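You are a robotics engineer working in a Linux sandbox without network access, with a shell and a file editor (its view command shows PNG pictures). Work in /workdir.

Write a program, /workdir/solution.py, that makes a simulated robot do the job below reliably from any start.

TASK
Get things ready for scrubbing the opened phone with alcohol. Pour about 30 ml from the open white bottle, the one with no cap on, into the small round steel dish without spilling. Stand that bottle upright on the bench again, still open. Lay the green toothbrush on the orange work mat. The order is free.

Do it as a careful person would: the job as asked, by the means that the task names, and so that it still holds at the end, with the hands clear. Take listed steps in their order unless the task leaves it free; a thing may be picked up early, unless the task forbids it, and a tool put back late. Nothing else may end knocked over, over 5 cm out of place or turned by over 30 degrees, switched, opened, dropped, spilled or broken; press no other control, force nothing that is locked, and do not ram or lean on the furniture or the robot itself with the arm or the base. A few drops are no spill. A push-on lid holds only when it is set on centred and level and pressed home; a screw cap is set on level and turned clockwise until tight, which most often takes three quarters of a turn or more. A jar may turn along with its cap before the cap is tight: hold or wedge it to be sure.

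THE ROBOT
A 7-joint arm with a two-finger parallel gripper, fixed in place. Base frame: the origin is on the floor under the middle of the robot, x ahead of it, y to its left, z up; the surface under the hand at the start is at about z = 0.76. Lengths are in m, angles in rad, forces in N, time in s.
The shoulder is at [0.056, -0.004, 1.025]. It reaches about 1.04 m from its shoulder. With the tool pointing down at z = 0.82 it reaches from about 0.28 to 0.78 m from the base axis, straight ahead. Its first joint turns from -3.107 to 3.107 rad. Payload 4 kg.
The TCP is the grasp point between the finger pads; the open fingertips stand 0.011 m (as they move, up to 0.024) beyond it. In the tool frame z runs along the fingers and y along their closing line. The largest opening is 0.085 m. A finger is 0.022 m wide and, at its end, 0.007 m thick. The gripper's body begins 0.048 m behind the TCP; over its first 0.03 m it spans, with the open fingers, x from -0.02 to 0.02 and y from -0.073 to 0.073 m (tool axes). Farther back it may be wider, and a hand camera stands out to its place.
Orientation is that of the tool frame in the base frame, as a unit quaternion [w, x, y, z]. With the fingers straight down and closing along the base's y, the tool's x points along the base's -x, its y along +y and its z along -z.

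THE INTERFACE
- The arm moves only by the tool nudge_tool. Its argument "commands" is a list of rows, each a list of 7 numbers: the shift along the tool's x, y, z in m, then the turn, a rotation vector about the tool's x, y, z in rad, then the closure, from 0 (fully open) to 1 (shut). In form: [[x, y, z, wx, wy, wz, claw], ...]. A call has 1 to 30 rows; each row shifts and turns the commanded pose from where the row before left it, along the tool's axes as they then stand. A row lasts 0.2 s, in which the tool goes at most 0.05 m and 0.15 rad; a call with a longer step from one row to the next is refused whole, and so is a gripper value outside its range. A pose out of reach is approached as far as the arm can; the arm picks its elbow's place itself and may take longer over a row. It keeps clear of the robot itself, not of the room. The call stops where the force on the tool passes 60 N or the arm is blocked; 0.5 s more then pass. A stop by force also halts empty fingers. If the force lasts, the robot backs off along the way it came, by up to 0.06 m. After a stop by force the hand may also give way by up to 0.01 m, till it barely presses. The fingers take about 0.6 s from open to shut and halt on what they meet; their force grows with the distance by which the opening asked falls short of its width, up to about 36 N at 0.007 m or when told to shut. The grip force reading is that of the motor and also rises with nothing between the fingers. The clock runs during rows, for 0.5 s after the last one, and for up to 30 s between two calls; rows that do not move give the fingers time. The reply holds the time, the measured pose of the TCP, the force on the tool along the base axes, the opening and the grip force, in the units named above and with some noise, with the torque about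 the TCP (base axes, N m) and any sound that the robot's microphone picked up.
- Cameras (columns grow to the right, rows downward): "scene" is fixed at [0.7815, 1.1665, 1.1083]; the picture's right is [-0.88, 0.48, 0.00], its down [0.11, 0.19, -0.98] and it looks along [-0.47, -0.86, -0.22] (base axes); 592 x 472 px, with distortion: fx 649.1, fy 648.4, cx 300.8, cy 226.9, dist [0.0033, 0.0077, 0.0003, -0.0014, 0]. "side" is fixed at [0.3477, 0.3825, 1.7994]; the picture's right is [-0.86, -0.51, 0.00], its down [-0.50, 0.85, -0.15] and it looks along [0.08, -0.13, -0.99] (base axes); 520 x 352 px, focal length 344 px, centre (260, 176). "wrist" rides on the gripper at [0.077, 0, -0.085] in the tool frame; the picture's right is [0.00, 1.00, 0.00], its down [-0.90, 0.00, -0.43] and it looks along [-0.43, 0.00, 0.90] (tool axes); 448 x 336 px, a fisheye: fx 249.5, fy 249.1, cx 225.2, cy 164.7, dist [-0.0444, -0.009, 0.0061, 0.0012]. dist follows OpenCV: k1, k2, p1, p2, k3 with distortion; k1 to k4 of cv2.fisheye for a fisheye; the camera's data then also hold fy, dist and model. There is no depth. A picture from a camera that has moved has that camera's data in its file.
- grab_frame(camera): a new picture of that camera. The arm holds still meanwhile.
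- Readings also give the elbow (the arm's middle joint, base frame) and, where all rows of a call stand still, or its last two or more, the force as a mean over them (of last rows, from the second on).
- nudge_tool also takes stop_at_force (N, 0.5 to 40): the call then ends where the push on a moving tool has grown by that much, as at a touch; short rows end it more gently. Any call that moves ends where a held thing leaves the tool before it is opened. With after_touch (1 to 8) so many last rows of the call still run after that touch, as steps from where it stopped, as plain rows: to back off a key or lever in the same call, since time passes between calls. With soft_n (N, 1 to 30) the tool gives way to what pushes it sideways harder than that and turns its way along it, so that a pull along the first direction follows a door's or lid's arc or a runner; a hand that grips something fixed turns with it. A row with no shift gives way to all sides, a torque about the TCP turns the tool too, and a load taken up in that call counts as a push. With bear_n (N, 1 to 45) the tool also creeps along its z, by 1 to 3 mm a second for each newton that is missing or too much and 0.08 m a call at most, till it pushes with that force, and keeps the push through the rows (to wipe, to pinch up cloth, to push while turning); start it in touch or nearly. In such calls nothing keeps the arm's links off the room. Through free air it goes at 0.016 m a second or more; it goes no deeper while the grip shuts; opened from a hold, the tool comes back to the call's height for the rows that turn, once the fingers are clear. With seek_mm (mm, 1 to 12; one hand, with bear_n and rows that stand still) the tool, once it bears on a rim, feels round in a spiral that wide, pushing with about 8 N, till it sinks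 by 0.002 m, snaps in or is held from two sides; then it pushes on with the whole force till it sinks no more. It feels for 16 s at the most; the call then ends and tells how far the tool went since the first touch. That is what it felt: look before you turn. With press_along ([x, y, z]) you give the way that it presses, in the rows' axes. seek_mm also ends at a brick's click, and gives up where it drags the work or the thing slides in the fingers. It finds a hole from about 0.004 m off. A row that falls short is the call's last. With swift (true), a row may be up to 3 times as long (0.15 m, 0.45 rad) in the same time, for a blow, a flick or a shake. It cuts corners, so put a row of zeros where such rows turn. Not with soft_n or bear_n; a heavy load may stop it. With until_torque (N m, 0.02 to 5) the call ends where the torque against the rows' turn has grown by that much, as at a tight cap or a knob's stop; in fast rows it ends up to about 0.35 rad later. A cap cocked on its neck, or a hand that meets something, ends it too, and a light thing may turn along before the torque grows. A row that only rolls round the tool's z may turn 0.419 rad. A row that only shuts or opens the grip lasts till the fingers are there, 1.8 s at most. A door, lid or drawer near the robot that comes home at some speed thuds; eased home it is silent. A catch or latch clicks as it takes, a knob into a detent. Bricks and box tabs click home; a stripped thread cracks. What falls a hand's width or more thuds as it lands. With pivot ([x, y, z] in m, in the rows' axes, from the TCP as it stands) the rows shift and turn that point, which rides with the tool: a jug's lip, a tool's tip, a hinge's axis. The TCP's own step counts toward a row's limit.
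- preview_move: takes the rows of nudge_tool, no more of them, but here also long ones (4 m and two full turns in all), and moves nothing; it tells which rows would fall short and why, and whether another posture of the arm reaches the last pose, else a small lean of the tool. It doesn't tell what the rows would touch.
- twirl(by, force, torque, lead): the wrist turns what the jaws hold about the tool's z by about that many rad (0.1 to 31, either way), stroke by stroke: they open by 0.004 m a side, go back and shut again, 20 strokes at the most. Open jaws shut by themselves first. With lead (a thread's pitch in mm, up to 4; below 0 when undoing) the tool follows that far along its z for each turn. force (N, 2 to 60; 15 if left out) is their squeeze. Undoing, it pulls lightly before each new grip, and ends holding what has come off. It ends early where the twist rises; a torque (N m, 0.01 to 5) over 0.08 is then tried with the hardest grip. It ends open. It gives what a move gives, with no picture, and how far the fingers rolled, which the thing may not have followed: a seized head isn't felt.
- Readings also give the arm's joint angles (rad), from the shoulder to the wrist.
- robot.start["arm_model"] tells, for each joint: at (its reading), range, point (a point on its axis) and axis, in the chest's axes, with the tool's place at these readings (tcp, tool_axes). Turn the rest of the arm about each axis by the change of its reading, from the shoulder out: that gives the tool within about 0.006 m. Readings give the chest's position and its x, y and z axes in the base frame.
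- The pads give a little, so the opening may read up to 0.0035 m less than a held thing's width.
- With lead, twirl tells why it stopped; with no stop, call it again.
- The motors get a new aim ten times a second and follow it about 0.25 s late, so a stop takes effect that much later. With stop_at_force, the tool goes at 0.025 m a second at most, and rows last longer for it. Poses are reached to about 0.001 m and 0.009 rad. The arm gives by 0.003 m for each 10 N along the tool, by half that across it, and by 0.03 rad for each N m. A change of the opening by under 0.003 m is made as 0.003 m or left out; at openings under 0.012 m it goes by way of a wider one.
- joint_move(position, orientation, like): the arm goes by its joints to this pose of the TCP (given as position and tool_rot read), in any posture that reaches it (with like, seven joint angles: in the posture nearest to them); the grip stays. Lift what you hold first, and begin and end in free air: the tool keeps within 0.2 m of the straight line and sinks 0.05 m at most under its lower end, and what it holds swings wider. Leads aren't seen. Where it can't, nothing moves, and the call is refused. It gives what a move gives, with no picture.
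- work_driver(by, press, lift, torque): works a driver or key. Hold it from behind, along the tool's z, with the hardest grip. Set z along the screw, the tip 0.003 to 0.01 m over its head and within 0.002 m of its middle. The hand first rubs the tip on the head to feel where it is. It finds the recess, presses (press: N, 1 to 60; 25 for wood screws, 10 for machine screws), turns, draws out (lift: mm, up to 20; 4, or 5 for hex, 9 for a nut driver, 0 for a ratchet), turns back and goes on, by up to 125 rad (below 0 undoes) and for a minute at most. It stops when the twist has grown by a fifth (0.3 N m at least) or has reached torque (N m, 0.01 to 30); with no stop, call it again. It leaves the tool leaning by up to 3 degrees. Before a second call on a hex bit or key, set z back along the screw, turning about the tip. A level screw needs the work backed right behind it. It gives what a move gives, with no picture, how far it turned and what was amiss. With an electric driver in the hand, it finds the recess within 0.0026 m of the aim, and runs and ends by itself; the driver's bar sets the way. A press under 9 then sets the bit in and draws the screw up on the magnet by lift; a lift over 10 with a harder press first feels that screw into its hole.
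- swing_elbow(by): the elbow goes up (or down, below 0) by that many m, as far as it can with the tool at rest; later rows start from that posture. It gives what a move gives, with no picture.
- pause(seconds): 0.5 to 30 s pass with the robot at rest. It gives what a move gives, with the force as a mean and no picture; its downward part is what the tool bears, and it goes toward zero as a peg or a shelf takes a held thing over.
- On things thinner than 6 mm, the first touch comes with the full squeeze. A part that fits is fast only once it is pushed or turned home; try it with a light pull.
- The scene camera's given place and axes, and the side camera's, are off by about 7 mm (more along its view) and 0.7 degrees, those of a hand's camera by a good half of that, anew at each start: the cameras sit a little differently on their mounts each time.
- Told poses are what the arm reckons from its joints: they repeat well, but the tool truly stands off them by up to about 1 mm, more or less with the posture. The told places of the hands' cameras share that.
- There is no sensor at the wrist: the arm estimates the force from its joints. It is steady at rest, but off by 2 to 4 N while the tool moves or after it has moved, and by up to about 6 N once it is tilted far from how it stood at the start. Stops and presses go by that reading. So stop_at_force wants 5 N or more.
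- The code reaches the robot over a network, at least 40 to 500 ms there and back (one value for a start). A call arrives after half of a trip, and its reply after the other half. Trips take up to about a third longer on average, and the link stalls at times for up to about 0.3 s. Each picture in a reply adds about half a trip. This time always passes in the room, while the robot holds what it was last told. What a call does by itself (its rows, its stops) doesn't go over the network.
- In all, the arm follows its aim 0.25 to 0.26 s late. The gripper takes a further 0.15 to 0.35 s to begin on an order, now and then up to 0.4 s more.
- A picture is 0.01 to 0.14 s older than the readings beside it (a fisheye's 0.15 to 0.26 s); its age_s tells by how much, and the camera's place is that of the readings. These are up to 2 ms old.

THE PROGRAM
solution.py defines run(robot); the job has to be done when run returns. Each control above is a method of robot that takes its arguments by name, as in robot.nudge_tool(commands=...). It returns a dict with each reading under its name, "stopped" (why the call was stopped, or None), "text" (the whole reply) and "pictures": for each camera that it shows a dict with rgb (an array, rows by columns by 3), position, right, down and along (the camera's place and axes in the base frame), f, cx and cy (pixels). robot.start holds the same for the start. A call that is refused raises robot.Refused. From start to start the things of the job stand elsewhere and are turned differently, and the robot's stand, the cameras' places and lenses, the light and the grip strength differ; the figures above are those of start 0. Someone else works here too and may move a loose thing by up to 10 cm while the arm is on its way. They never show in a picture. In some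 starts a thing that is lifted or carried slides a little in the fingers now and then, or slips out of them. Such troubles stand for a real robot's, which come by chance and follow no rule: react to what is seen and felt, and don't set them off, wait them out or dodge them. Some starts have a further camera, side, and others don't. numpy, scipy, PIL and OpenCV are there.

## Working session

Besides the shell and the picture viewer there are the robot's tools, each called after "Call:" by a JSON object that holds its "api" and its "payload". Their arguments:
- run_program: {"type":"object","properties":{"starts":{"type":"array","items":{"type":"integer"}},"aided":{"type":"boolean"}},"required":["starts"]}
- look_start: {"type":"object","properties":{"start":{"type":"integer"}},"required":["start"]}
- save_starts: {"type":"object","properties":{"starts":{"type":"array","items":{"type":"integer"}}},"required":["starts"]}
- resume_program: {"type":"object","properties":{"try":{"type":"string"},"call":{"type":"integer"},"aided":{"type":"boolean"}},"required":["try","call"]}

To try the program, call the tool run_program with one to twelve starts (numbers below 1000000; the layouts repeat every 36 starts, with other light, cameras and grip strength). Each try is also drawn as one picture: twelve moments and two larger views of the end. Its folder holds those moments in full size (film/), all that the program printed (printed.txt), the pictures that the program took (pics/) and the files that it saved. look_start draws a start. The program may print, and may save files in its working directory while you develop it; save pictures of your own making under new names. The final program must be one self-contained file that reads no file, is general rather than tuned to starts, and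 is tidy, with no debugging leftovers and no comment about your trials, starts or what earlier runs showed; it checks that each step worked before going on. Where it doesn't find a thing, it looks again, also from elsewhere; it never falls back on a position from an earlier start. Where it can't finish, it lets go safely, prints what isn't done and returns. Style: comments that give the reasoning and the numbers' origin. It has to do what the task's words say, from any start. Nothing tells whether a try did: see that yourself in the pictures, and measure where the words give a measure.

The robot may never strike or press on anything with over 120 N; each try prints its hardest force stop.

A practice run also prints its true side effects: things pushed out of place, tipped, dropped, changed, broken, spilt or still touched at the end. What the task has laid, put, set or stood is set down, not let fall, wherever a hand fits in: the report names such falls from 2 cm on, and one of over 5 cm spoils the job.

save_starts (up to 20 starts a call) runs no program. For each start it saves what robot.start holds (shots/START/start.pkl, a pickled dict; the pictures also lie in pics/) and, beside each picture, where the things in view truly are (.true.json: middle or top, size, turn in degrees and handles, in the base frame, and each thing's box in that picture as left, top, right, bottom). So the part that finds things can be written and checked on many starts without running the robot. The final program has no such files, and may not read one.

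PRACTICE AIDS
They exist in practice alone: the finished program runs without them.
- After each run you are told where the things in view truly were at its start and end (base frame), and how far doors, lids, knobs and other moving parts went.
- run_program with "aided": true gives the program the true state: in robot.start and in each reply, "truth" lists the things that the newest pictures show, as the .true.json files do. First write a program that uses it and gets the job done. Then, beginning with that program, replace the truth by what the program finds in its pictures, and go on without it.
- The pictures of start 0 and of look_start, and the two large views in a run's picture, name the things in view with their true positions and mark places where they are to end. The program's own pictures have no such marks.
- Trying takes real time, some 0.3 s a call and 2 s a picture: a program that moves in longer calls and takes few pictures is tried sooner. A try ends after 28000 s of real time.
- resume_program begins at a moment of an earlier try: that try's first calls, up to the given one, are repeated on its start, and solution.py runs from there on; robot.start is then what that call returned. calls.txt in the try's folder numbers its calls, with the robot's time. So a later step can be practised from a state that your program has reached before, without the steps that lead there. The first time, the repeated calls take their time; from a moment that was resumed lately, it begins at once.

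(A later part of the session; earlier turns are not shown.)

Call:
{"api": "run_program", "payload": {"starts": [2000,2001,2002,2003,2004,2005,2006,2007]}}

```text
start 2000: the program ran to its end; ended at 203 s after 120 calls; force stops 0; side effects: none; picture: runs/027_start2000/film.png
truly, at the start (base frame, m): alcohol refill bottle middle [0.545, 0.434, 0.817], turned 126.0 degrees; steel dish middle [0.475, 0.559, 0.771], turned -121.0 degrees; repair bench top [0.63, 0.502, 0.76], turned -45.0 degrees; cleaning toothbrush middle [0.409, 0.336, 0.766], turned -109.0 degrees; silicone work mat middle [0.285, 0.449, 0.761], turned -47.0 degrees; zoom knob middle [0.177, 0.455, 1.045], turned to 0.0 degrees (shut 0.0, open 270.0); microscope head middle [0.168, 0.525, 1.034], slid to -0.0003 (shut -0.02, open 0.02); short white charging lead middle [0.007, 0.535, 0.88]; phone main board middle [0.288, 0.435, 0.763], turned -28.0 degrees; red charging lead middle [0.057, 0.544, 0.838]; long white charging lead middle [0.065, 0.548, 0.832]; ring light lead middle [0.103, 0.611, 0.916]; focus knob middle [0.299, 0.608, 0.995], turned to -2.5 degrees (shut -180.0, open 180.0); cream usb plug middle [0.049, 0.561, 1.176], turned -45.0 degrees; charging board middle [0.338, 0.341, 0.763], turned -117.0 degrees; white usb plug middle [0.015, 0.542, 1.176], turned -45.0 degrees
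truly, at the end (base frame, m): alcohol refill bottle middle [0.545, 0.435, 0.817], turned 124.0 degrees; steel dish middle [0.475, 0.559, 0.771], turned -121.0 degrees; repair bench top [0.63, 0.502, 0.76], turned -45.0 degrees; cleaning toothbrush middle [0.338, 0.393, 0.767], turned -118.0 degrees; silicone work mat middle [0.285, 0.449, 0.761], turned -47.0 degrees; charging board middle [0.338, 0.341, 0.763], turned -117.0 degrees; phone main board middle [0.288, 0.435, 0.763], turned -28.0 degrees; zoom knob middle [0.177, 0.455, 1.045], turned to 0.0 degrees (shut 0.0, open 270.0); tin lid middle [0.414, 0.496, 0.77], turned -45.0 degrees; solder paste tin middle [0.414, 0.496, 0.766], turned -45.0 degrees; focus knob middle [0.299, 0.608, 0.995], turned to -2.5 degrees (shut -180.0, open 180.0); microscope head middle [0.168, 0.525, 1.034], slid to -0.0003 (shut -0.02, open 0.02); phone battery middle [0.239, 0.513, 0.766], turned -51.0 degrees; opened phone middle [0.227, 0.503, 0.765], turned -51.0 degrees; cotton scrap middle [0.358, 0.216, 0.761]; syringe plunger middle [0.473, 0.263, 0.771], slid to 0.0 (shut 0.0, open 0.019)
truly, parts that move: zoom knob turns from 0 (shut) to 270 (open) degrees: 0 at the start, 0 to 0 on the way, 0 at the end; microscope head slides from -20 (shut) to 20 (open) mm: -0.3 at the start, -0.3 to -0.3 on the way, -0.3 at the end; focus knob turns from -180 (shut) to 180 (open) degrees: -2.5 at the start, -2.5 to -2.5 on the way, -2.5 at the end; syringe plunger slides from 0 (shut) to 19 (open) mm: 0 at the start, 0 to 0 on the way, 0 at the end; heating plate dial turns from 0 (shut) to 180 (open) degrees: 0 at the start, 0 to 0 on the way, 0 at the end; heating plate button slides from 0 (shut) to 2 (open) mm: -0 at the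 start, -0 to -0 on the way, -0 at the end; bottle side slides from 0 (shut) to 5 (open) mm: -0 at the start, -0 to -0 on the way, -0 at the end
Poured 33 ml into the dish; the bottle stands on the bench again.
The toothbrush lies on the mat.

start 2001: the program ran to its end; ended at 252 s after 188 calls; force stops 0; side effects: none; picture: runs/027_start2001/film.png
truly, at the start (base frame, m): alcohol refill bottle middle [0.563, 0.432, 0.817], turned -126.0 degrees; steel dish middle [0.383, 0.564, 0.771], turned -134.0 degrees; repair bench top [0.63, 0.502, 0.76], turned -45.0 degrees; cleaning toothbrush middle [0.409, 0.336, 0.766], turned -109.0 degrees; silicone work mat middle [0.285, 0.449, 0.761], turned -47.0 degrees; syringe plunger middle [0.473, 0.263, 0.771], slid to 0.0 (shut 0.0, open 0.019); cotton scrap middle [0.358, 0.216, 0.761]; zoom knob middle [0.177, 0.455, 1.045], turned to 0.0 degrees (shut 0.0, open 270.0); button phone housing middle [0.476, 0.211, 0.763], turned -62.0 degrees; foam gasket middle [0.461, 0.249, 0.76], turned -64.0 degrees; button phone board middle [0.495, 0.203, 0.768], turned -51.0 degrees; flux syringe middle [0.54, 0.296, 0.77], turned 27.0 degrees; charging board middle [0.338, 0.341, 0.763], turned -117.0 degrees; plastic opening wedge middle [0.531, 0.328, 0.762], turned -57.0 degrees; small display middle [0.526, 0.041, 0.761], turned -44.0 degrees; microscope head middle [0.168, 0.525, 1.034], slid to -0.0003 (shut -0.02, open 0.02)
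truly, at the end (base frame, m): alcohol refill bottle middle [0.562, 0.436, 0.817], turned -140.0 degrees; steel dish middle [0.383, 0.564, 0.771], turned -134.0 degrees; repair bench top [0.63, 0.502, 0.76], turned -45.0 degrees; cleaning toothbrush middle [0.337, 0.393, 0.767], turned -117.0 degrees; silicone work mat middle [0.285, 0.449, 0.761], turned -47.0 degrees; charging board middle [0.338, 0.341, 0.763], turned -117.0 degrees; phone main board middle [0.288, 0.435, 0.763], turned -28.0 degrees; zoom knob middle [0.177, 0.455, 1.045], turned to 0.0 degrees (shut 0.0, open 270.0); tin lid middle [0.414, 0.496, 0.77], turned -45.0 degrees; focus knob middle [0.299, 0.608, 0.995], turned to -2.5 degrees (shut -180.0, open 180.0); solder paste tin middle [0.414, 0.496, 0.766], turned -45.0 degrees; microscope head middle [0.168, 0.525, 1.034], slid to -0.0003 (shut -0.02, open 0.02); phone battery middle [0.239, 0.513, 0.766], turned -51.0 degrees; opened phone middle [0.227, 0.503, 0.765], turned -51.0 degrees; cotton scrap middle [0.358, 0.216, 0.761]; syringe plunger middle [0.473, 0.263, 0.771], slid to 0.0 (shut 0.0, open 0.019)
truly, parts that move: syringe plunger slides from 0 (shut) to 19 (open) mm: 0 at the start, 0 to 0 on the way, 0 at the end; zoom knob turns from 0 (shut) to 270 (open) degrees: 0 at the start, 0 to 0 on the way, 0 at the end; microscope head slides from -20 (shut) to 20 (open) mm: -0.3 at the start, -0.3 to -0.3 on the way, -0.3 at the end; focus knob turns from -180 (shut) to 180 (open) degrees: -2.5 at the start, -2.5 to -2.5 on the way, -2.5 at the end; heating plate dial turns from 0 (shut) to 180 (open) degrees: 0 at the start, 0 to 0 on the way, 0 at the end; heating plate button slides from 0 (shut) to 2 (open) mm: -0 at the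 start, -0 to -0 on the way, -0 at the end; bottle side slides from 0 (shut) to 5 (open) mm: -0 at the start, -0 to -0 on the way, -0 at the end; tweezers leg turns from 0 (shut) to 5 (open) degrees: -0 at the start, -0 to -0 on the way, -0 at the end
The bottle has slid in the fingers; it is set down and taken anew.
The bottle has slid in the fingers; it is set down and taken anew.
Poured 32 ml into the dish; the bottle stands on the bench again.
The toothbrush lies on the mat.

start 2002: the program ran to its end; ended at 198 s after 134 calls; force stops 0; side effects: none; picture: runs/027_start2002/film.png
truly, at the start (base frame, m): alcohol refill bottle middle [0.74, 0.323, 0.817], turned -133.0 degrees; steel dish middle [0.509, 0.509, 0.771], turned -45.0 degrees; repair bench top [0.665, 0.466, 0.76], turned -45.0 degrees; cleaning toothbrush middle [0.444, 0.301, 0.766], turned -109.0 degrees; silicone work mat middle [0.321, 0.414, 0.761], turned -47.0 degrees; small display middle [0.561, 0.006, 0.761], turned -44.0 degrees; large data plug middle [0.482, -0.206, 0.763], turned -45.0 degrees; bath lid middle [0.729, -0.17, 0.848], turned to -0.0 degrees (shut 0.0, open 100.0); small data plug middle [0.422, -0.267, 0.763], turned -45.0 degrees; booster button middle [0.515, -0.298, 0.784], slid to -0.0 (shut 0.0, open 0.002); black data lead middle [0.353, -0.137, 0.715]; button phone board middle [0.531, 0.167, 0.768], turned -51.0 degrees; button phone housing middle [0.512, 0.176, 0.763], turned -62.0 degrees; ultrasonic bath middle [0.716, -0.157, 0.802], turned -135.0 degrees; heating plate dial middle [0.77, 0.001, 0.821], turned to 0.0 degrees (shut 0.0, open 180.0); battery booster middle [0.569, -0.307, 0.774], turned -135.0 degrees
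truly, at the end (base frame, m): alcohol refill bottle middle [0.74, 0.323, 0.817], turned -133.0 degrees; steel dish middle [0.509, 0.509, 0.771], turned -45.0 degrees; repair bench top [0.665, 0.466, 0.76], turned -45.0 degrees; cleaning toothbrush middle [0.372, 0.359, 0.767], turned -117.0 degrees; silicone work mat middle [0.321, 0.414, 0.761], turned -47.0 degrees; charging board middle [0.374, 0.306, 0.763], turned -117.0 degrees; phone main board middle [0.324, 0.399, 0.763], turned -28.0 degrees; zoom knob middle [0.213, 0.419, 1.045], turned to 0.0 degrees (shut 0.0, open 270.0); tin lid middle [0.449, 0.461, 0.77], turned -45.0 degrees; focus knob middle [0.335, 0.573, 0.995], turned to -2.5 degrees (shut -180.0, open 180.0); solder paste tin middle [0.449, 0.461, 0.766], turned -45.0 degrees; microscope head middle [0.203, 0.49, 1.034], slid to -0.0003 (shut -0.02, open 0.02); phone battery middle [0.274, 0.478, 0.766], turned -51.0 degrees; opened phone middle [0.262, 0.467, 0.765], turned -51.0 degrees; syringe plunger middle [0.509, 0.228, 0.771], slid to 0.0 (shut 0.0, open 0.019); spout cap middle [0.47, 0.584, 0.867], turned -45.0 degrees
truly, parts that move: bath lid turns from 0 (shut) to 100 (open) degrees: -0 at the start, -0 to -0 on the way, -0 at the end; booster button slides from 0 (shut) to 2 (open) mm: -0 at the start, -0 to -0 on the way, -0 at the end; heating plate dial turns from 0 (shut) to 180 (open) degrees: 0 at the start, 0 to 0 on the way, 0 at the end; zoom knob turns from 0 (shut) to 270 (open) degrees: 0 at the start, 0 to 0 on the way, 0 at the end; microscope head slides from -20 (shut) to 20 (open) mm: -0.3 at the start, -0.3 to -0.3 on the way, -0.3 at the end; syringe plunger slides from 0 (shut) to 19 (open) mm: 0 at the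 start, 0 to 0 on the way, 0 at the end; focus knob turns from -180 (shut) to 180 (open) degrees: -2.5 at the start, -2.5 to -2.5 on the way, -2.5 at the end; heating plate button slides from 0 (shut) to 2 (open) mm: -0 at the start, -0 to -0 on the way, -0 at the end
Poured 28 ml into the dish; the bottle stands on the bench again.
The toothbrush lies on the mat.

start 2003: the program ran to its end; ended at 174 s after 126 calls; force stops 0; side effects: none; picture: runs/027_start2003/film.png
truly, at the start (base frame, m): alcohol refill bottle middle [0.674, 0.382, 0.817], turned -127.0 degrees; steel dish middle [0.544, 0.545, 0.771], turned -45.0 degrees; repair bench top [0.701, 0.502, 0.76], turned -45.0 degrees; cleaning toothbrush middle [0.444, 0.313, 0.766], turned -115.0 degrees; silicone work mat middle [0.356, 0.449, 0.761], turned -47.0 degrees; zoom knob middle [0.248, 0.455, 1.045], turned to 0.0 degrees (shut 0.0, open 270.0); microscope head middle [0.239, 0.525, 1.034], slid to -0.0003 (shut -0.02, open 0.02); white usb plug middle [0.086, 0.542, 1.176], turned -45.0 degrees; cream usb plug middle [0.119, 0.561, 1.176], turned -45.0 degrees; short white charging lead middle [0.078, 0.535, 0.88]; red usb plug middle [0.152, 0.594, 1.176], turned -45.0 degrees; red charging lead middle [0.128, 0.544, 0.838]; long white charging lead middle [0.136, 0.548, 0.832]; white usb plug middle [0.168, 0.61, 1.176], turned -45.0 degrees; ring light lead middle [0.174, 0.612, 0.916]; cream charging lead middle [0.111, 0.537, 0.806]
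truly, at the end (base frame, m): alcohol refill bottle middle [0.675, 0.382, 0.817], turned -124.0 degrees; steel dish middle [0.544, 0.545, 0.771], turned -45.0 degrees; repair bench top [0.701, 0.502, 0.76], turned -45.0 degrees; cleaning toothbrush middle [0.405, 0.399, 0.767], turned -112.0 degrees; silicone work mat middle [0.356, 0.449, 0.761], turned -47.0 degrees; charging board middle [0.409, 0.341, 0.763], turned -117.0 degrees; phone main board middle [0.359, 0.435, 0.763], turned -28.0 degrees; zoom knob middle [0.248, 0.455, 1.045], turned to 0.0 degrees (shut 0.0, open 270.0); tin lid middle [0.485, 0.496, 0.77], turned -45.0 degrees; focus knob middle [0.37, 0.608, 0.995], turned to -2.5 degrees (shut -180.0, open 180.0); solder paste tin middle [0.485, 0.496, 0.766], turned -45.0 degrees; microscope head middle [0.239, 0.525, 1.034], slid to -0.0003 (shut -0.02, open 0.02); phone battery middle [0.309, 0.513, 0.766], turned -51.0 degrees; opened phone middle [0.298, 0.503, 0.765], turned -51.0 degrees; cotton scrap middle [0.429, 0.216, 0.761]; spout cap middle [0.505, 0.619, 0.867], turned -45.0 degrees
truly, parts that move: zoom knob turns from 0 (shut) to 270 (open) degrees: 0 at the start, 0 to 0 on the way, 0 at the end; microscope head slides from -20 (shut) to 20 (open) mm: -0.3 at the start, -0.3 to -0.3 on the way, -0.3 at the end; syringe plunger slides from 0 (shut) to 19 (open) mm: 0 at the start, 0 to 0 on the way, 0 at the end; focus knob turns from -180 (shut) to 180 (open) degrees: -2.5 at the start, -2.5 to -2.5 on the way, -2.5 at the end; heating plate dial turns from 0 (shut) to 180 (open) degrees: 0 at the start, 0 to 0 on the way, 0 at the end; heating plate button slides from 0 (shut) to 2 (open) mm: -0 at the start, -0 to -0 on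 the way, -0 at the end; bottle side slides from 0 (shut) to 5 (open) mm: -0 at the start, -0 to -0 on the way, -0 at the end; tweezers leg turns from 0 (shut) to 5 (open) degrees: -0 at the start, -0 to -0 on the way, -0 at the end
Poured 29 ml into the dish; the bottle stands on the bench again.
The toothbrush lies on the mat.

start 2004: the program ran to its end; ended at 174 s after 115 calls; force stops 0; side effects: none; picture: runs/027_start2004/film.png
truly, at the start (base frame, m): alcohol refill bottle middle [0.552, 0.319, 0.817], turned 74.0 degrees; steel dish middle [0.462, 0.419, 0.771], turned 44.0 degrees; repair bench top [0.595, 0.395, 0.76], turned -45.0 degrees; cleaning toothbrush middle [0.374, 0.23, 0.766], turned -109.0 degrees; silicone work mat middle [0.25, 0.343, 0.761], turned -47.0 degrees; zoom knob middle [0.136, 0.346, 1.043], turned to 0.0 degrees (shut 0.0, open 270.0); microscope head middle [0.128, 0.417, 1.032], slid to -0.0018 (shut -0.02, open 0.02); focus knob middle [0.261, 0.497, 0.995], turned to -16.1 degrees (shut -180.0, open 180.0); microscope boom middle [0.172, 0.558, 0.987], turned to -1.3 degrees (shut 0.0, open 40.0); ring light lead middle [0.065, 0.504, 0.915]; short white charging lead middle [-0.028, 0.429, 0.88]; red charging lead middle [0.022, 0.438, 0.838]; long white charging lead middle [0.03, 0.442, 0.832]; cream charging lead middle [0.005, 0.431, 0.806]; opened phone middle [0.192, 0.397, 0.765], turned -51.0 degrees; phone battery middle [0.203, 0.407, 0.766], turned -51.0 degrees
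truly, at the end (base frame, m): alcohol refill bottle middle [0.552, 0.318, 0.817], turned 74.0 degrees; steel dish middle [0.462, 0.419, 0.771], turned 44.0 degrees; repair bench top [0.595, 0.395, 0.76], turned -45.0 degrees; cleaning toothbrush middle [0.295, 0.293, 0.767], turned -112.0 degrees; silicone work mat middle [0.25, 0.343, 0.761], turned -47.0 degrees; phone main board middle [0.253, 0.329, 0.763], turned -28.0 degrees; zoom knob middle [0.135, 0.345, 1.043], turned to 0.0 degrees (shut 0.0, open 270.0); charging board middle [0.303, 0.235, 0.763], turned -117.0 degrees; focus knob middle [0.261, 0.496, 0.995], turned to -17.0 degrees (shut -180.0, open 180.0); tin lid middle [0.379, 0.39, 0.77], turned -45.0 degrees; microscope head middle [0.127, 0.416, 1.032], slid to -0.0019 (shut -0.02, open 0.02); solder paste tin middle [0.379, 0.39, 0.766], turned -45.0 degrees; phone battery middle [0.203, 0.407, 0.766], turned -51.0 degrees; opened phone middle [0.192, 0.397, 0.765], turned -51.0 degrees; spout cap middle [0.4, 0.513, 0.867], turned -45.0 degrees; syringe plunger middle [0.438, 0.157, 0.771], slid to 0.0 (shut 0.0, open 0.019)
truly, parts that move: zoom knob turns from 0 (shut) to 270 (open) degrees: 0 at the start, 0 to 0 on the way, 0 at the end; microscope head slides from -20 (shut) to 20 (open) mm: -1.8 at the start, -1.9 to -1.8 on the way, -1.9 at the end; focus knob turns from -180 (shut) to 180 (open) degrees: -16.1 at the start, -17 to -16.1 on the way, -17 at the end; microscope boom turns from 0 (shut) to 40 (open) degrees: -1.3 at the start, -1.6 to -1.3 on the way, -1.6 at the end; syringe plunger slides from 0 (shut) to 19 (open) mm: 0 at the start, 0 to 0 on the way, 0 at the end; heating plate dial turns from 0 (shut) to 180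 (open) degrees: 0 at the start, 0 to 0 on the way, 0 at the end; heating plate button slides from 0 (shut) to 2 (open) mm: -0 at the start, -0 to -0 on the way, -0 at the end; bottle side slides from 0 (shut) to 5 (open) mm: -0 at the start, -0 to -0 on the way, -0 at the end
Poured 29 ml into the dish; the bottle stands on the bench again.
The toothbrush lies on the mat.

start 2005: the program ran to its end; ended at 186 s after 135 calls; force stops 0; side effects: none; picture: runs/027_start2005/film.png
truly, at the start (base frame, m): alcohol refill bottle middle [0.577, 0.488, 0.817], turned -45.0 degrees; steel dish middle [0.544, 0.615, 0.771], turned -45.0 degrees; repair bench top [0.701, 0.572, 0.76], turned -45.0 degrees; cleaning toothbrush middle [0.48, 0.407, 0.766], turned -109.0 degrees; silicone work mat middle [0.356, 0.52, 0.761], turned -47.0 degrees; cotton scrap middle [0.429, 0.287, 0.761]; small display middle [0.596, 0.112, 0.761], turned -44.0 degrees; button phone housing middle [0.547, 0.282, 0.763], turned -62.0 degrees; button phone board middle [0.566, 0.273, 0.768], turned -51.0 degrees; foam gasket middle [0.532, 0.319, 0.76], turned -64.0 degrees; syringe plunger middle [0.544, 0.334, 0.771], slid to 0.0 (shut 0.0, open 0.019); flux syringe middle [0.61, 0.367, 0.77], turned 27.0 degrees; black data lead middle [0.389, -0.031, 0.715]; charging board middle [0.409, 0.412, 0.763], turned -117.0 degrees; large data plug middle [0.518, -0.1, 0.763], turned -45.0 degrees; plastic opening wedge middle [0.602, 0.399, 0.762], turned -57.0 degrees
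truly, at the end (base frame, m): alcohol refill bottle middle [0.577, 0.488, 0.817], turned -35.0 degrees; steel dish middle [0.544, 0.615, 0.771], turned -45.0 degrees; repair bench top [0.701, 0.572, 0.76], turned -45.0 degrees; cleaning toothbrush middle [0.406, 0.469, 0.767], turned -112.0 degrees; silicone work mat middle [0.356, 0.52, 0.761], turned -47.0 degrees; charging board middle [0.409, 0.412, 0.763], turned -117.0 degrees; zoom knob middle [0.248, 0.525, 1.045], turned to 0.0 degrees (shut 0.0, open 270.0); phone main board middle [0.359, 0.505, 0.763], turned -28.0 degrees; tin lid middle [0.485, 0.567, 0.77], turned -45.0 degrees; microscope head middle [0.239, 0.596, 1.034], slid to -0.0003 (shut -0.02, open 0.02); focus knob middle [0.37, 0.679, 0.995], turned to -2.5 degrees (shut -180.0, open 180.0); phone battery middle [0.309, 0.584, 0.766], turned -51.0 degrees; opened phone middle [0.298, 0.573, 0.765], turned -51.0 degrees; cotton scrap middle [0.429, 0.287, 0.761]; syringe plunger middle [0.544, 0.334, 0.771], slid to 0.0 (shut 0.0, open 0.019); foam gasket middle [0.532, 0.319, 0.76], turned -64.0 degrees
truly, parts that move: syringe plunger slides from 0 (shut) to 19 (open) mm: 0 at the start, 0 to 0 on the way, 0 at the end; zoom knob turns from 0 (shut) to 270 (open) degrees: 0 at the start, 0 to 0 on the way, 0 at the end; microscope head slides from -20 (shut) to 20 (open) mm: -0.3 at the start, -0.3 to -0.3 on the way, -0.3 at the end; heating plate dial turns from 0 (shut) to 180 (open) degrees: 0 at the start, 0 to 0 on the way, 0 at the end; heating plate button slides from 0 (shut) to 2 (open) mm: -0 at the start, -0 to -0 on the way, -0 at the end; focus knob turns from -180 (shut) to 180 (open) degrees: -2.5 at the start, -2.5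 to -2.5 on the way, -2.5 at the end; bottle side slides from 0 (shut) to 5 (open) mm: -0 at the start, -0 to -0 on the way, -0 at the end
The bottle has slid in the fingers; it is set down and taken anew.
Poured 30 ml into the dish; the bottle stands on the bench again.
The toothbrush lies on the mat.

start 2006: the program ran to its end; ended at 185 s after 135 calls; force stops 0; side effects: none; picture: runs/027_start2006/film.png
truly, at the start (base frame, m): alcohol refill bottle middle [0.616, 0.339, 0.817], turned -172.0 degrees; steel dish middle [0.444, 0.436, 0.771], turned -65.0 degrees; repair bench top [0.701, 0.36, 0.76], turned -45.0 degrees; cleaning toothbrush middle [0.48, 0.195, 0.766], turned -109.0 degrees; silicone work mat middle [0.356, 0.308, 0.761], turned -47.0 degrees; zoom knob middle [0.248, 0.313, 1.045], turned to 0.0 degrees (shut 0.0, open 270.0); charging board middle [0.409, 0.2, 0.763], turned -117.0 degrees; syringe plunger middle [0.544, 0.121, 0.771], slid to 0.0 (shut 0.0, open 0.019); foam gasket middle [0.532, 0.107, 0.76], turned -64.0 degrees; microscope head middle [0.239, 0.384, 1.034], slid to -0.0003 (shut -0.02, open 0.02); button phone housing middle [0.547, 0.07, 0.763], turned -62.0 degrees; phone main board middle [0.359, 0.293, 0.763], turned -28.0 degrees; flux syringe middle [0.61, 0.155, 0.77], turned 27.0 degrees; button phone board middle [0.566, 0.061, 0.768], turned -51.0 degrees; focus knob middle [0.37, 0.467, 0.995], turned to -2.5 degrees (shut -180.0, open 180.0); plastic opening wedge middle [0.602, 0.187, 0.762], turned -57.0 degrees
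truly, at the end (base frame, m): alcohol refill bottle middle [0.616, 0.339, 0.817], turned -175.0 degrees; steel dish middle [0.444, 0.436, 0.771], turned -65.0 degrees; repair bench top [0.701, 0.36, 0.76], turned -45.0 degrees; cleaning toothbrush middle [0.406, 0.252, 0.767], turned -117.0 degrees; silicone work mat middle [0.356, 0.308, 0.761], turned -47.0 degrees; charging board middle [0.409, 0.2, 0.763], turned -117.0 degrees; phone main board middle [0.359, 0.293, 0.763], turned -28.0 degrees; zoom knob middle [0.248, 0.313, 1.045], turned to 0.0 degrees (shut 0.0, open 270.0); tin lid middle [0.485, 0.355, 0.77], turned -45.0 degrees; solder paste tin middle [0.485, 0.355, 0.766], turned -45.0 degrees; focus knob middle [0.37, 0.467, 0.995], turned to -2.5 degrees (shut -180.0, open 180.0); microscope head middle [0.239, 0.384, 1.034], slid to -0.0003 (shut -0.02, open 0.02); phone battery middle [0.309, 0.371, 0.766], turned -51.0 degrees; opened phone middle [0.298, 0.361, 0.765], turned -51.0 degrees; syringe plunger middle [0.544, 0.121, 0.771], slid to 0.0 (shut 0.0, open 0.019); spout cap middle [0.505, 0.478, 0.867], turned -45.0 degrees
truly, parts that move: zoom knob turns from 0 (shut) to 270 (open) degrees: 0 at the start, 0 to 0 on the way, 0 at the end; syringe plunger slides from 0 (shut) to 19 (open) mm: 0 at the start, 0 to 0 on the way, 0 at the end; microscope head slides from -20 (shut) to 20 (open) mm: -0.3 at the start, -0.3 to -0.3 on the way, -0.3 at the end; focus knob turns from -180 (shut) to 180 (open) degrees: -2.5 at the start, -2.5 to -2.5 on the way, -2.5 at the end; heating plate dial turns from 0 (shut) to 180 (open) degrees: 0 at the start, 0 to 0 on the way, 0 at the end; heating plate button slides from 0 (shut) to 2 (open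) mm: -0 at the start, -0 to -0 on the way, -0 at the end; bottle side slides from 0 (shut) to 5 (open) mm: -0 at the start, -0 to -0 on the way, -0 at the end; tweezers leg turns from 0 (shut) to 5 (open) degrees: -0 at the start, -0 to -0 on the way, -0 at the end
Poured 29 ml into the dish; the bottle stands on the bench again.
The toothbrush lies on the mat.

start 2007: the program ran to its end; ended at 188 s after 125 calls; force stops 0; side effects: none; picture: runs/027_start2007/film.png
truly, at the start (base frame, m): alcohol refill bottle middle [0.607, 0.317, 0.817], turned -141.0 degrees; steel dish middle [0.486, 0.473, 0.771], turned -161.0 degrees; repair bench top [0.63, 0.431, 0.76], turned -45.0 degrees; cleaning toothbrush middle [0.409, 0.265, 0.766], turned -109.0 degrees; silicone work mat middle [0.285, 0.378, 0.761], turned -47.0 degrees; cream usb plug middle [0.049, 0.49, 1.176], turned -45.0 degrees; white usb plug middle [0.016, 0.471, 1.176], turned -45.0 degrees; zoom knob middle [0.178, 0.384, 1.045], turned to 0.0 degrees (shut 0.0, open 270.0); red usb plug middle [0.082, 0.523, 1.176], turned -45.0 degrees; white usb plug middle [0.098, 0.539, 1.176], turned -45.0 degrees; microscope head middle [0.168, 0.455, 1.034], slid to -0.0003 (shut -0.02, open 0.02); focus knob middle [0.3, 0.538, 0.995], turned to -2.5 degrees (shut -180.0, open 180.0); microscope boom middle [0.209, 0.597, 0.987], turned to -0.0 degrees (shut 0.0, open 40.0); ring light lead middle [0.103, 0.541, 0.916]; short white charging lead middle [0.007, 0.464, 0.88]; red charging lead middle [0.058, 0.473, 0.838]
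truly, at the end (base frame, m): alcohol refill bottle middle [0.607, 0.317, 0.817], turned -140.0 degrees; steel dish middle [0.486, 0.473, 0.771], turned -161.0 degrees; repair bench top [0.63, 0.431, 0.76], turned -45.0 degrees; cleaning toothbrush middle [0.335, 0.326, 0.767], turned -113.0 degrees; silicone work mat middle [0.285, 0.378, 0.761], turned -47.0 degrees; phone main board middle [0.289, 0.364, 0.763], turned -28.0 degrees; charging board middle [0.339, 0.27, 0.763], turned -117.0 degrees; zoom knob middle [0.178, 0.384, 1.045], turned to 0.0 degrees (shut 0.0, open 270.0); tin lid middle [0.414, 0.425, 0.77], turned -45.0 degrees; focus knob middle [0.3, 0.538, 0.995], turned to -2.5 degrees (shut -180.0, open 180.0); solder paste tin middle [0.414, 0.425, 0.766], turned -45.0 degrees; microscope head middle [0.168, 0.455, 1.034], slid to -0.0003 (shut -0.02, open 0.02); phone battery middle [0.239, 0.442, 0.766], turned -51.0 degrees; opened phone middle [0.227, 0.432, 0.765], turned -51.0 degrees; spout cap middle [0.435, 0.548, 0.867], turned -45.0 degrees; cotton scrap middle [0.358, 0.145, 0.761]
truly, parts that move: zoom knob turns from 0 (shut) to 270 (open) degrees: 0 at the start, 0 to 0 on the way, 0 at the end; microscope head slides from -20 (shut) to 20 (open) mm: -0.3 at the start, -0.3 to -0.3 on the way, -0.3 at the end; focus knob turns from -180 (shut) to 180 (open) degrees: -2.5 at the start, -2.5 to -2.5 on the way, -2.5 at the end; microscope boom turns from 0 (shut) to 40 (open) degrees: -0 at the start, -0 to -0 on the way, -0 at the end; syringe plunger slides from 0 (shut) to 19 (open) mm: 0 at the start, 0 to 0 on the way, 0 at the end; heating plate dial turns from 0 (shut) to 180 (open) degrees: 0 at the start, 0 to 0 on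 the way, 0 at the end; heating plate button slides from 0 (shut) to 2 (open) mm: -0 at the start, -0 to -0 on the way, -0 at the end; bottle side slides from 0 (shut) to 5 (open) mm: -0 at the start, -0 to -0 on the way, -0 at the end
Poured 29 ml into the dish; the bottle stands on the bench again.
The toothbrush lies on the mat.
```

View /workdir/runs/027_start2001/film.png

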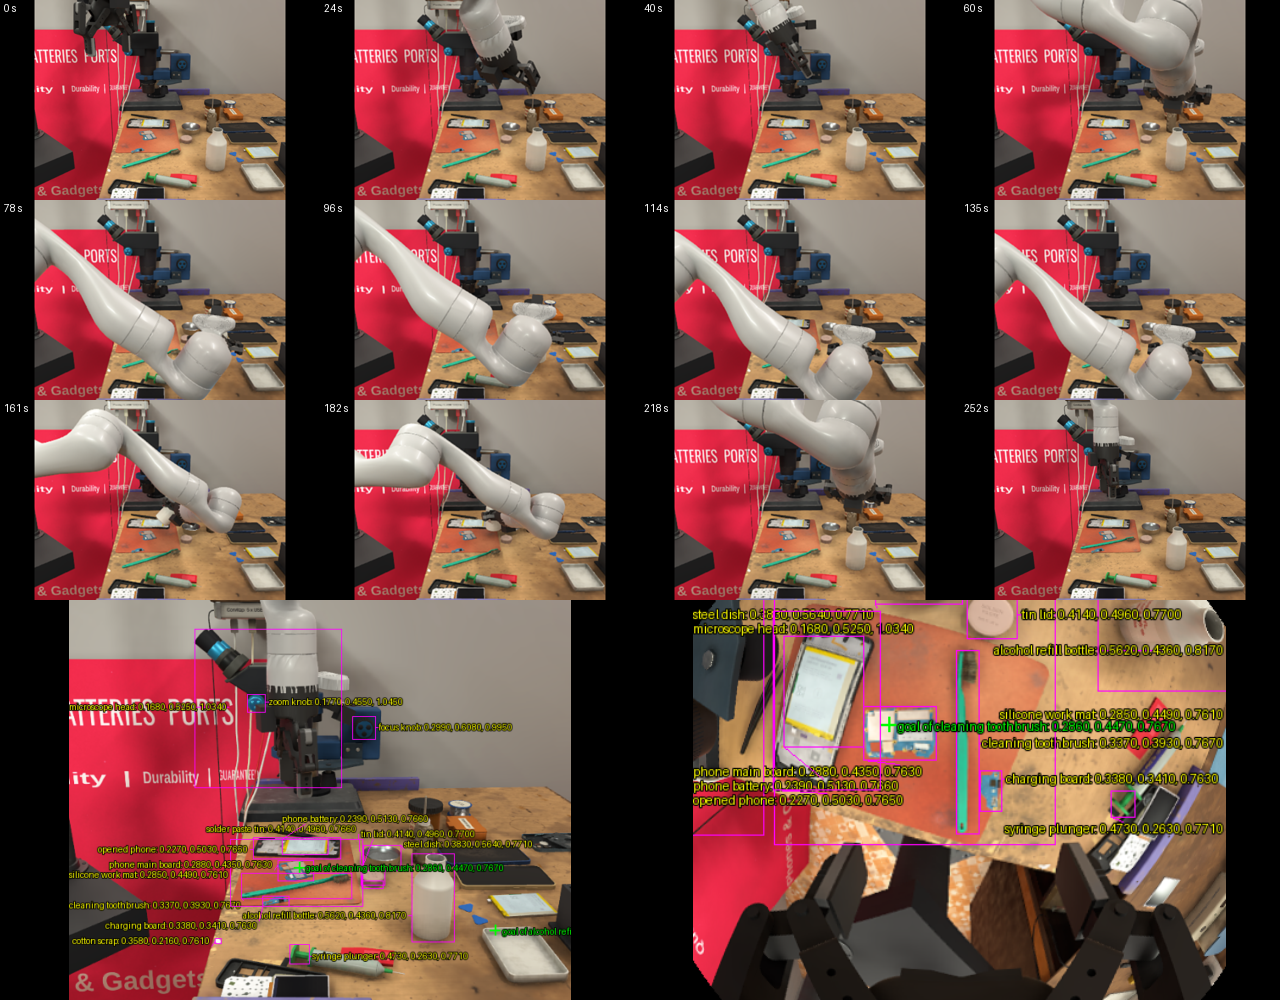

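```bash
cd /workdir && for s in 2000 2001 2004 2005; do echo == $s; cut -c1-170 runs/027_start$s/debug.txt | grep -v -E '^(travel|misfit)' | head -70; done
```

```text
== 2000
way 0.02 11 [-0.003 -0.159  1.016]
bottle 0.7788
dish 0.6193
plan 0.0215 [45. 40. 30.] -1 [-0.311  0.886 -1.     1.63  -0.336  0.533  1.477]
rim 1.0624089
rim 1.4096729
rim 1.4604057
fall 0.2613
level 0.8747 97.5919
rim 1.4717913
fall 0.1987
level 0.8745 97.5919
rim 1.476868
held True [ 57.056   0.18  -33.299] 29.8 0.0516
rim 1.4781775
held True [ 57.236   0.803 -33.539] 29.9 0.0516
rim 1.4505799
held True [ 57.125   0.594 -33.469] 30.3 0.0516
rim 1.4673641
held True [ 57.299   0.461 -33.059] 30.3 0.0516
rim 1.4757416
held True [ 57.47    0.709 -33.447] 29.8 0.0516
rim 1.4702326
held True [ 57.008   0.343 -33.231] 30.3 0.0516
rim 1.449548
held True [ 57.119   0.49  -33.575] 29.9 0.0516
rim 1.4049742
held True [ 57.512   0.283 -34.023] 29.6 0.0516
dishfit 0.834 [-0.001  0.001  0.   ]
top 88.5705
rim 1.4402303
held True [ 57.471   0.658 -28.414] 27.0 0.0512
rim 1.4838552
held True [ 57.495   0.583 -28.736] 27.0 0.0512
rim 1.4952652
held True [ 57.484   0.999 -28.799] 26.8 0.0512
rim 1.494848
held True [ 57.607   0.567 -27.911] 27.1 0.0512
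rim 1.4607397
held True [ 57.106   0.661 -28.155] 27.3 0.0512
rim 1.4834188
held True [ 57.276   0.784 -28.051] 27.0 0.0512
down False [-0.118  1.017 -0.332] [-0.7, -0.7, 6.3]
rim 1.4834387
held True [ 57.253   0.655 -28.397] 26.9 0.0512
rim 1.4617331
fall 0.4195
level 0.8749 64.6559
rim 1.4630696
fall 0.2221
level 0.8748 64.6559
brush 0.0289 (1, 0) [ 0.202  0.71  -1.     1.507  0.613  1.263 -0.044]
gap 0.0108
gap 0.0108
laid None [-0.    -0.     0.001]
== 2001
bottle 0.8071
dish 0.6236
plan 0.016 [ 70. 110.  20.] 1 [ 0.042  1.032 -0.5    0.92  -0.544  1.37   1.789]
rim 1.2182133
rim 1.4354776
rim 1.4714389
fall 0.3155
level 0.8759 100.1254
rim 1.4651735
fall 0.2563
level 0.8759 100.6321
rim 1.4925718
held True [ 55.82    1.594 -20.034] 20.3 0.0531
rim 1.4968488
held True [ 55.741   1.802 -19.928] 20.2 0.0531
rim 1.4963276
held True [ 55.668   1.905 -20.259] 20.3 0.0531
rim 1.4968133
held True [ 55.641   1.684 -21.096] 20.5 0.0529
rim 1.4950998
held True [ 31.671   1.425 -10.877] 20.4 0.0513
rim 1.4914787
held True [ 31.552   1.65  -10.707] 20.8 0.0513
rim 1.4850581
held True [ 31.552   1.617 -11.543] 20.8 0.0513
rim 1.4841967
held True [ 31.802   1.63  -11.371] 20.7 0.0513
down True [-0.073 -0.11   0.568] [1.4, -0.8, -0.4]
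rim 1.4870797
held True [ 31.902   1.534 -11.349] 20.8 0.0513
rim 1.466862
fall 0.3188
level 0.8758 100.1254
rim 1.4713714
fall 0.26
level 0.8759 100.1254
rim 1.4932462
held True [ 55.582   1.847 -20.447] 20.1 0.0513
rim 1.4803476
held True [32.613  1.942 -6.593] 20.3 0.0513
down False [-0.642  2.917  0.472] [0.9, 2.5, 5.0]
rim 1.4811223
held True [32.689  1.705 -6.58 ] 20.2 0.0513
rim 1.4613786
fall 0.5277
level 0.8759 100.1254
rim 1.4713541
fall 0.269
level 0.8761 100.1254
rim 1.4935976
held True [ 55.584   1.537 -19.076] 19.7 0.0513
rim 1.4967588
held True [ 55.923   2.015 -19.105] 19.7 0.0513
rim 1.4967933
held True [ 56.015   1.871 -19.259] 19.7 0.0513
rim 1.4965168
held True [ 55.579   1.644 -19.544] 19.7 0.0513
rim 1.4955695
held True [ 55.495   1.896 -19.291] 19.8 0.0513
rim 1.4828024
held True [ 55.249   1.944 -19.396] 19.8 0.0513
rim 1.4690517
held True [ 55.639   1.573 -18.946] 19.8 0.0513
rim 1.4941101
held True [ 55.87    1.497 -19.384] 19.6 0.0513
rim 1.4893703
held True [ 55.714   1.911 -19.163] 19.9 0.0513
rim 1.4757452
held True [ 55.953   1.924 -19.132] 19.7 0.0513
rim 1.4590949
== 2004
way 0.02 15 [-0.066 -0.067  1.123]
bottle 0.815
dish 0.5935
plan 0.0194 [40. 25. 30.] -1 [-0.579  0.826 -1.     1.755 -0.452  0.602  1.661]
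rim 1.1951458
rim 1.4415079
rim 1.4699851
fall 0.2771
level 0.8739 86.4443
rim 1.4754882
fall 0.2306
level 0.8741 86.951
rim 1.4104366
held True [ 56.852  -0.    -32.184] 29.9 0.0528
rim 1.4080024
held True [ 56.852   0.042 -32.19 ] 29.9 0.0528
rim 1.4179978
held True [ 56.792   0.134 -32.235] 29.9 0.0528
rim 1.4631071
held True [ 56.906  -0.186 -31.854] 29.8 0.0528
rim 1.4686832
held True [ 57.239   0.088 -32.02 ] 29.9 0.0528
rim 1.4293463
held True [ 57.292  -0.494 -32.118] 29.9 0.0528
rim 1.3475018
held True [ 57.48   -0.327 -32.067] 30.0 0.0528
dishfit 0.76 [-0.001 -0.002  0.   ]
top 90.8075
rim 1.4265321
held True [ 57.278  -0.395 -31.939] 29.9 0.0528
rim 1.4620775
held True [ 57.149  -0.172 -32.164] 29.8 0.0528
rim 1.4543457
held True [ 56.919   0.034 -31.96 ] 29.9 0.0528
rim 1.423672
held True [ 57.018   0.295 -31.869] 29.8 0.0528
rim 1.4113128
held True [ 57.008   0.219 -32.078] 29.9 0.0528
down True [ 0.514 -0.623 -1.19 ] [-0.2, 1.7, 2.9]
rim 1.4097179
held True [ 56.898  -0.168 -31.817] 29.8 0.0528
rim 1.4658372
fall 0.3646
level 0.874 57.562
rim 1.4785805
fall 0.3017
level 0.8739 57.0553
brush 0.0288 (1, 0) [-0.072  0.48  -1.     1.831  0.455  1.082  0.139]
gap 0.0112
gap 0.0109
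laid None [ 0. -0.  0.]
== 2005
bottle 0.7475
dish 0.6085
plan 0.022 [30. 20. 30.] -1 [-0.165  0.847 -1.     1.714 -0.087  0.157  0.977]
rim 1.2170401
rim 1.4222167
rim 1.473855
fall 0.3112
level 0.874 102.1522
rim 1.478632
fall 0.2783
level 0.8742 102.6589
rim 1.4808419
held True [ 57.379  -0.219 -32.586] 29.8 0.0531
rim 1.485771
held True [ 32.619  -0.111 -19.138] 29.9 0.0512
down False [ 0.12  -0.481 -0.982] [1.6, 2.5, 3.1]
rim 1.4848304
held True [ 32.529  -0.077 -19.18 ] 29.9 0.0512
rim 1.4756601
fall 0.3202
level 0.8742 102.6589
rim 1.4774797
fall 0.2859
level 0.8741 102.6589
rim 1.4828888
held True [ 57.052   0.618 -33.113] 29.5 0.0512
rim 1.4847894
held True [ 57.061   0.082 -33.148] 29.5 0.0512
rim 1.435799
held True [ 57.033   0.158 -33.187] 29.8 0.0512
rim 1.4050736
held True [ 57.086   0.153 -33.026] 29.8 0.0512
rim 1.4182311
held True [ 57.143   0.354 -33.006] 29.7 0.0512
rim 1.4730182
held True [ 53.375  -0.145 -34.331] 31.3 0.0512
rim 1.4399343
held True [ 53.404  -0.313 -34.509] 31.2 0.0512
rim 1.359314
held True [ 53.234  -0.835 -34.572] 31.2 0.0512
dishfit 0.7675 [-0. -0.  0.]
top 87.53
rim 1.4416524
held True [ 53.126  -0.354 -34.291] 31.2 0.0512
rim 1.4728093
held True [ 52.924  -0.288 -34.253] 31.3 0.0512
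rim 1.400906
held True [ 53.356   0.028 -34.552] 31.2 0.0512
rim 1.4240884
held True [ 53.361   0.079 -34.335] 31.4 0.0512
rim 1.4730792
held True [ 48.657  -0.088 -35.995] 33.0 0.0512
rim 1.4760406
held True [ 48.787   0.105 -36.087] 33.2 0.0512
down True [ 0.313 -0.263 -0.919] [3.2, 1.1, 0.0]
rim 1.4754298
held True [ 48.939   0.113 -35.832] 33.1 0.0512
rim 1.4701557
fall 0.2813
level 0.8738 72.7632
rim 1.4754679
fall 0.2419
level 0.874 72.7632
brush 0.0265 (1, -0.02) [ 0.318  0.883 -1.     1.177  0.717  1.428  0.015]
gap 0.0112
gap 0.0109
laid None [0. 0. 0.]
```

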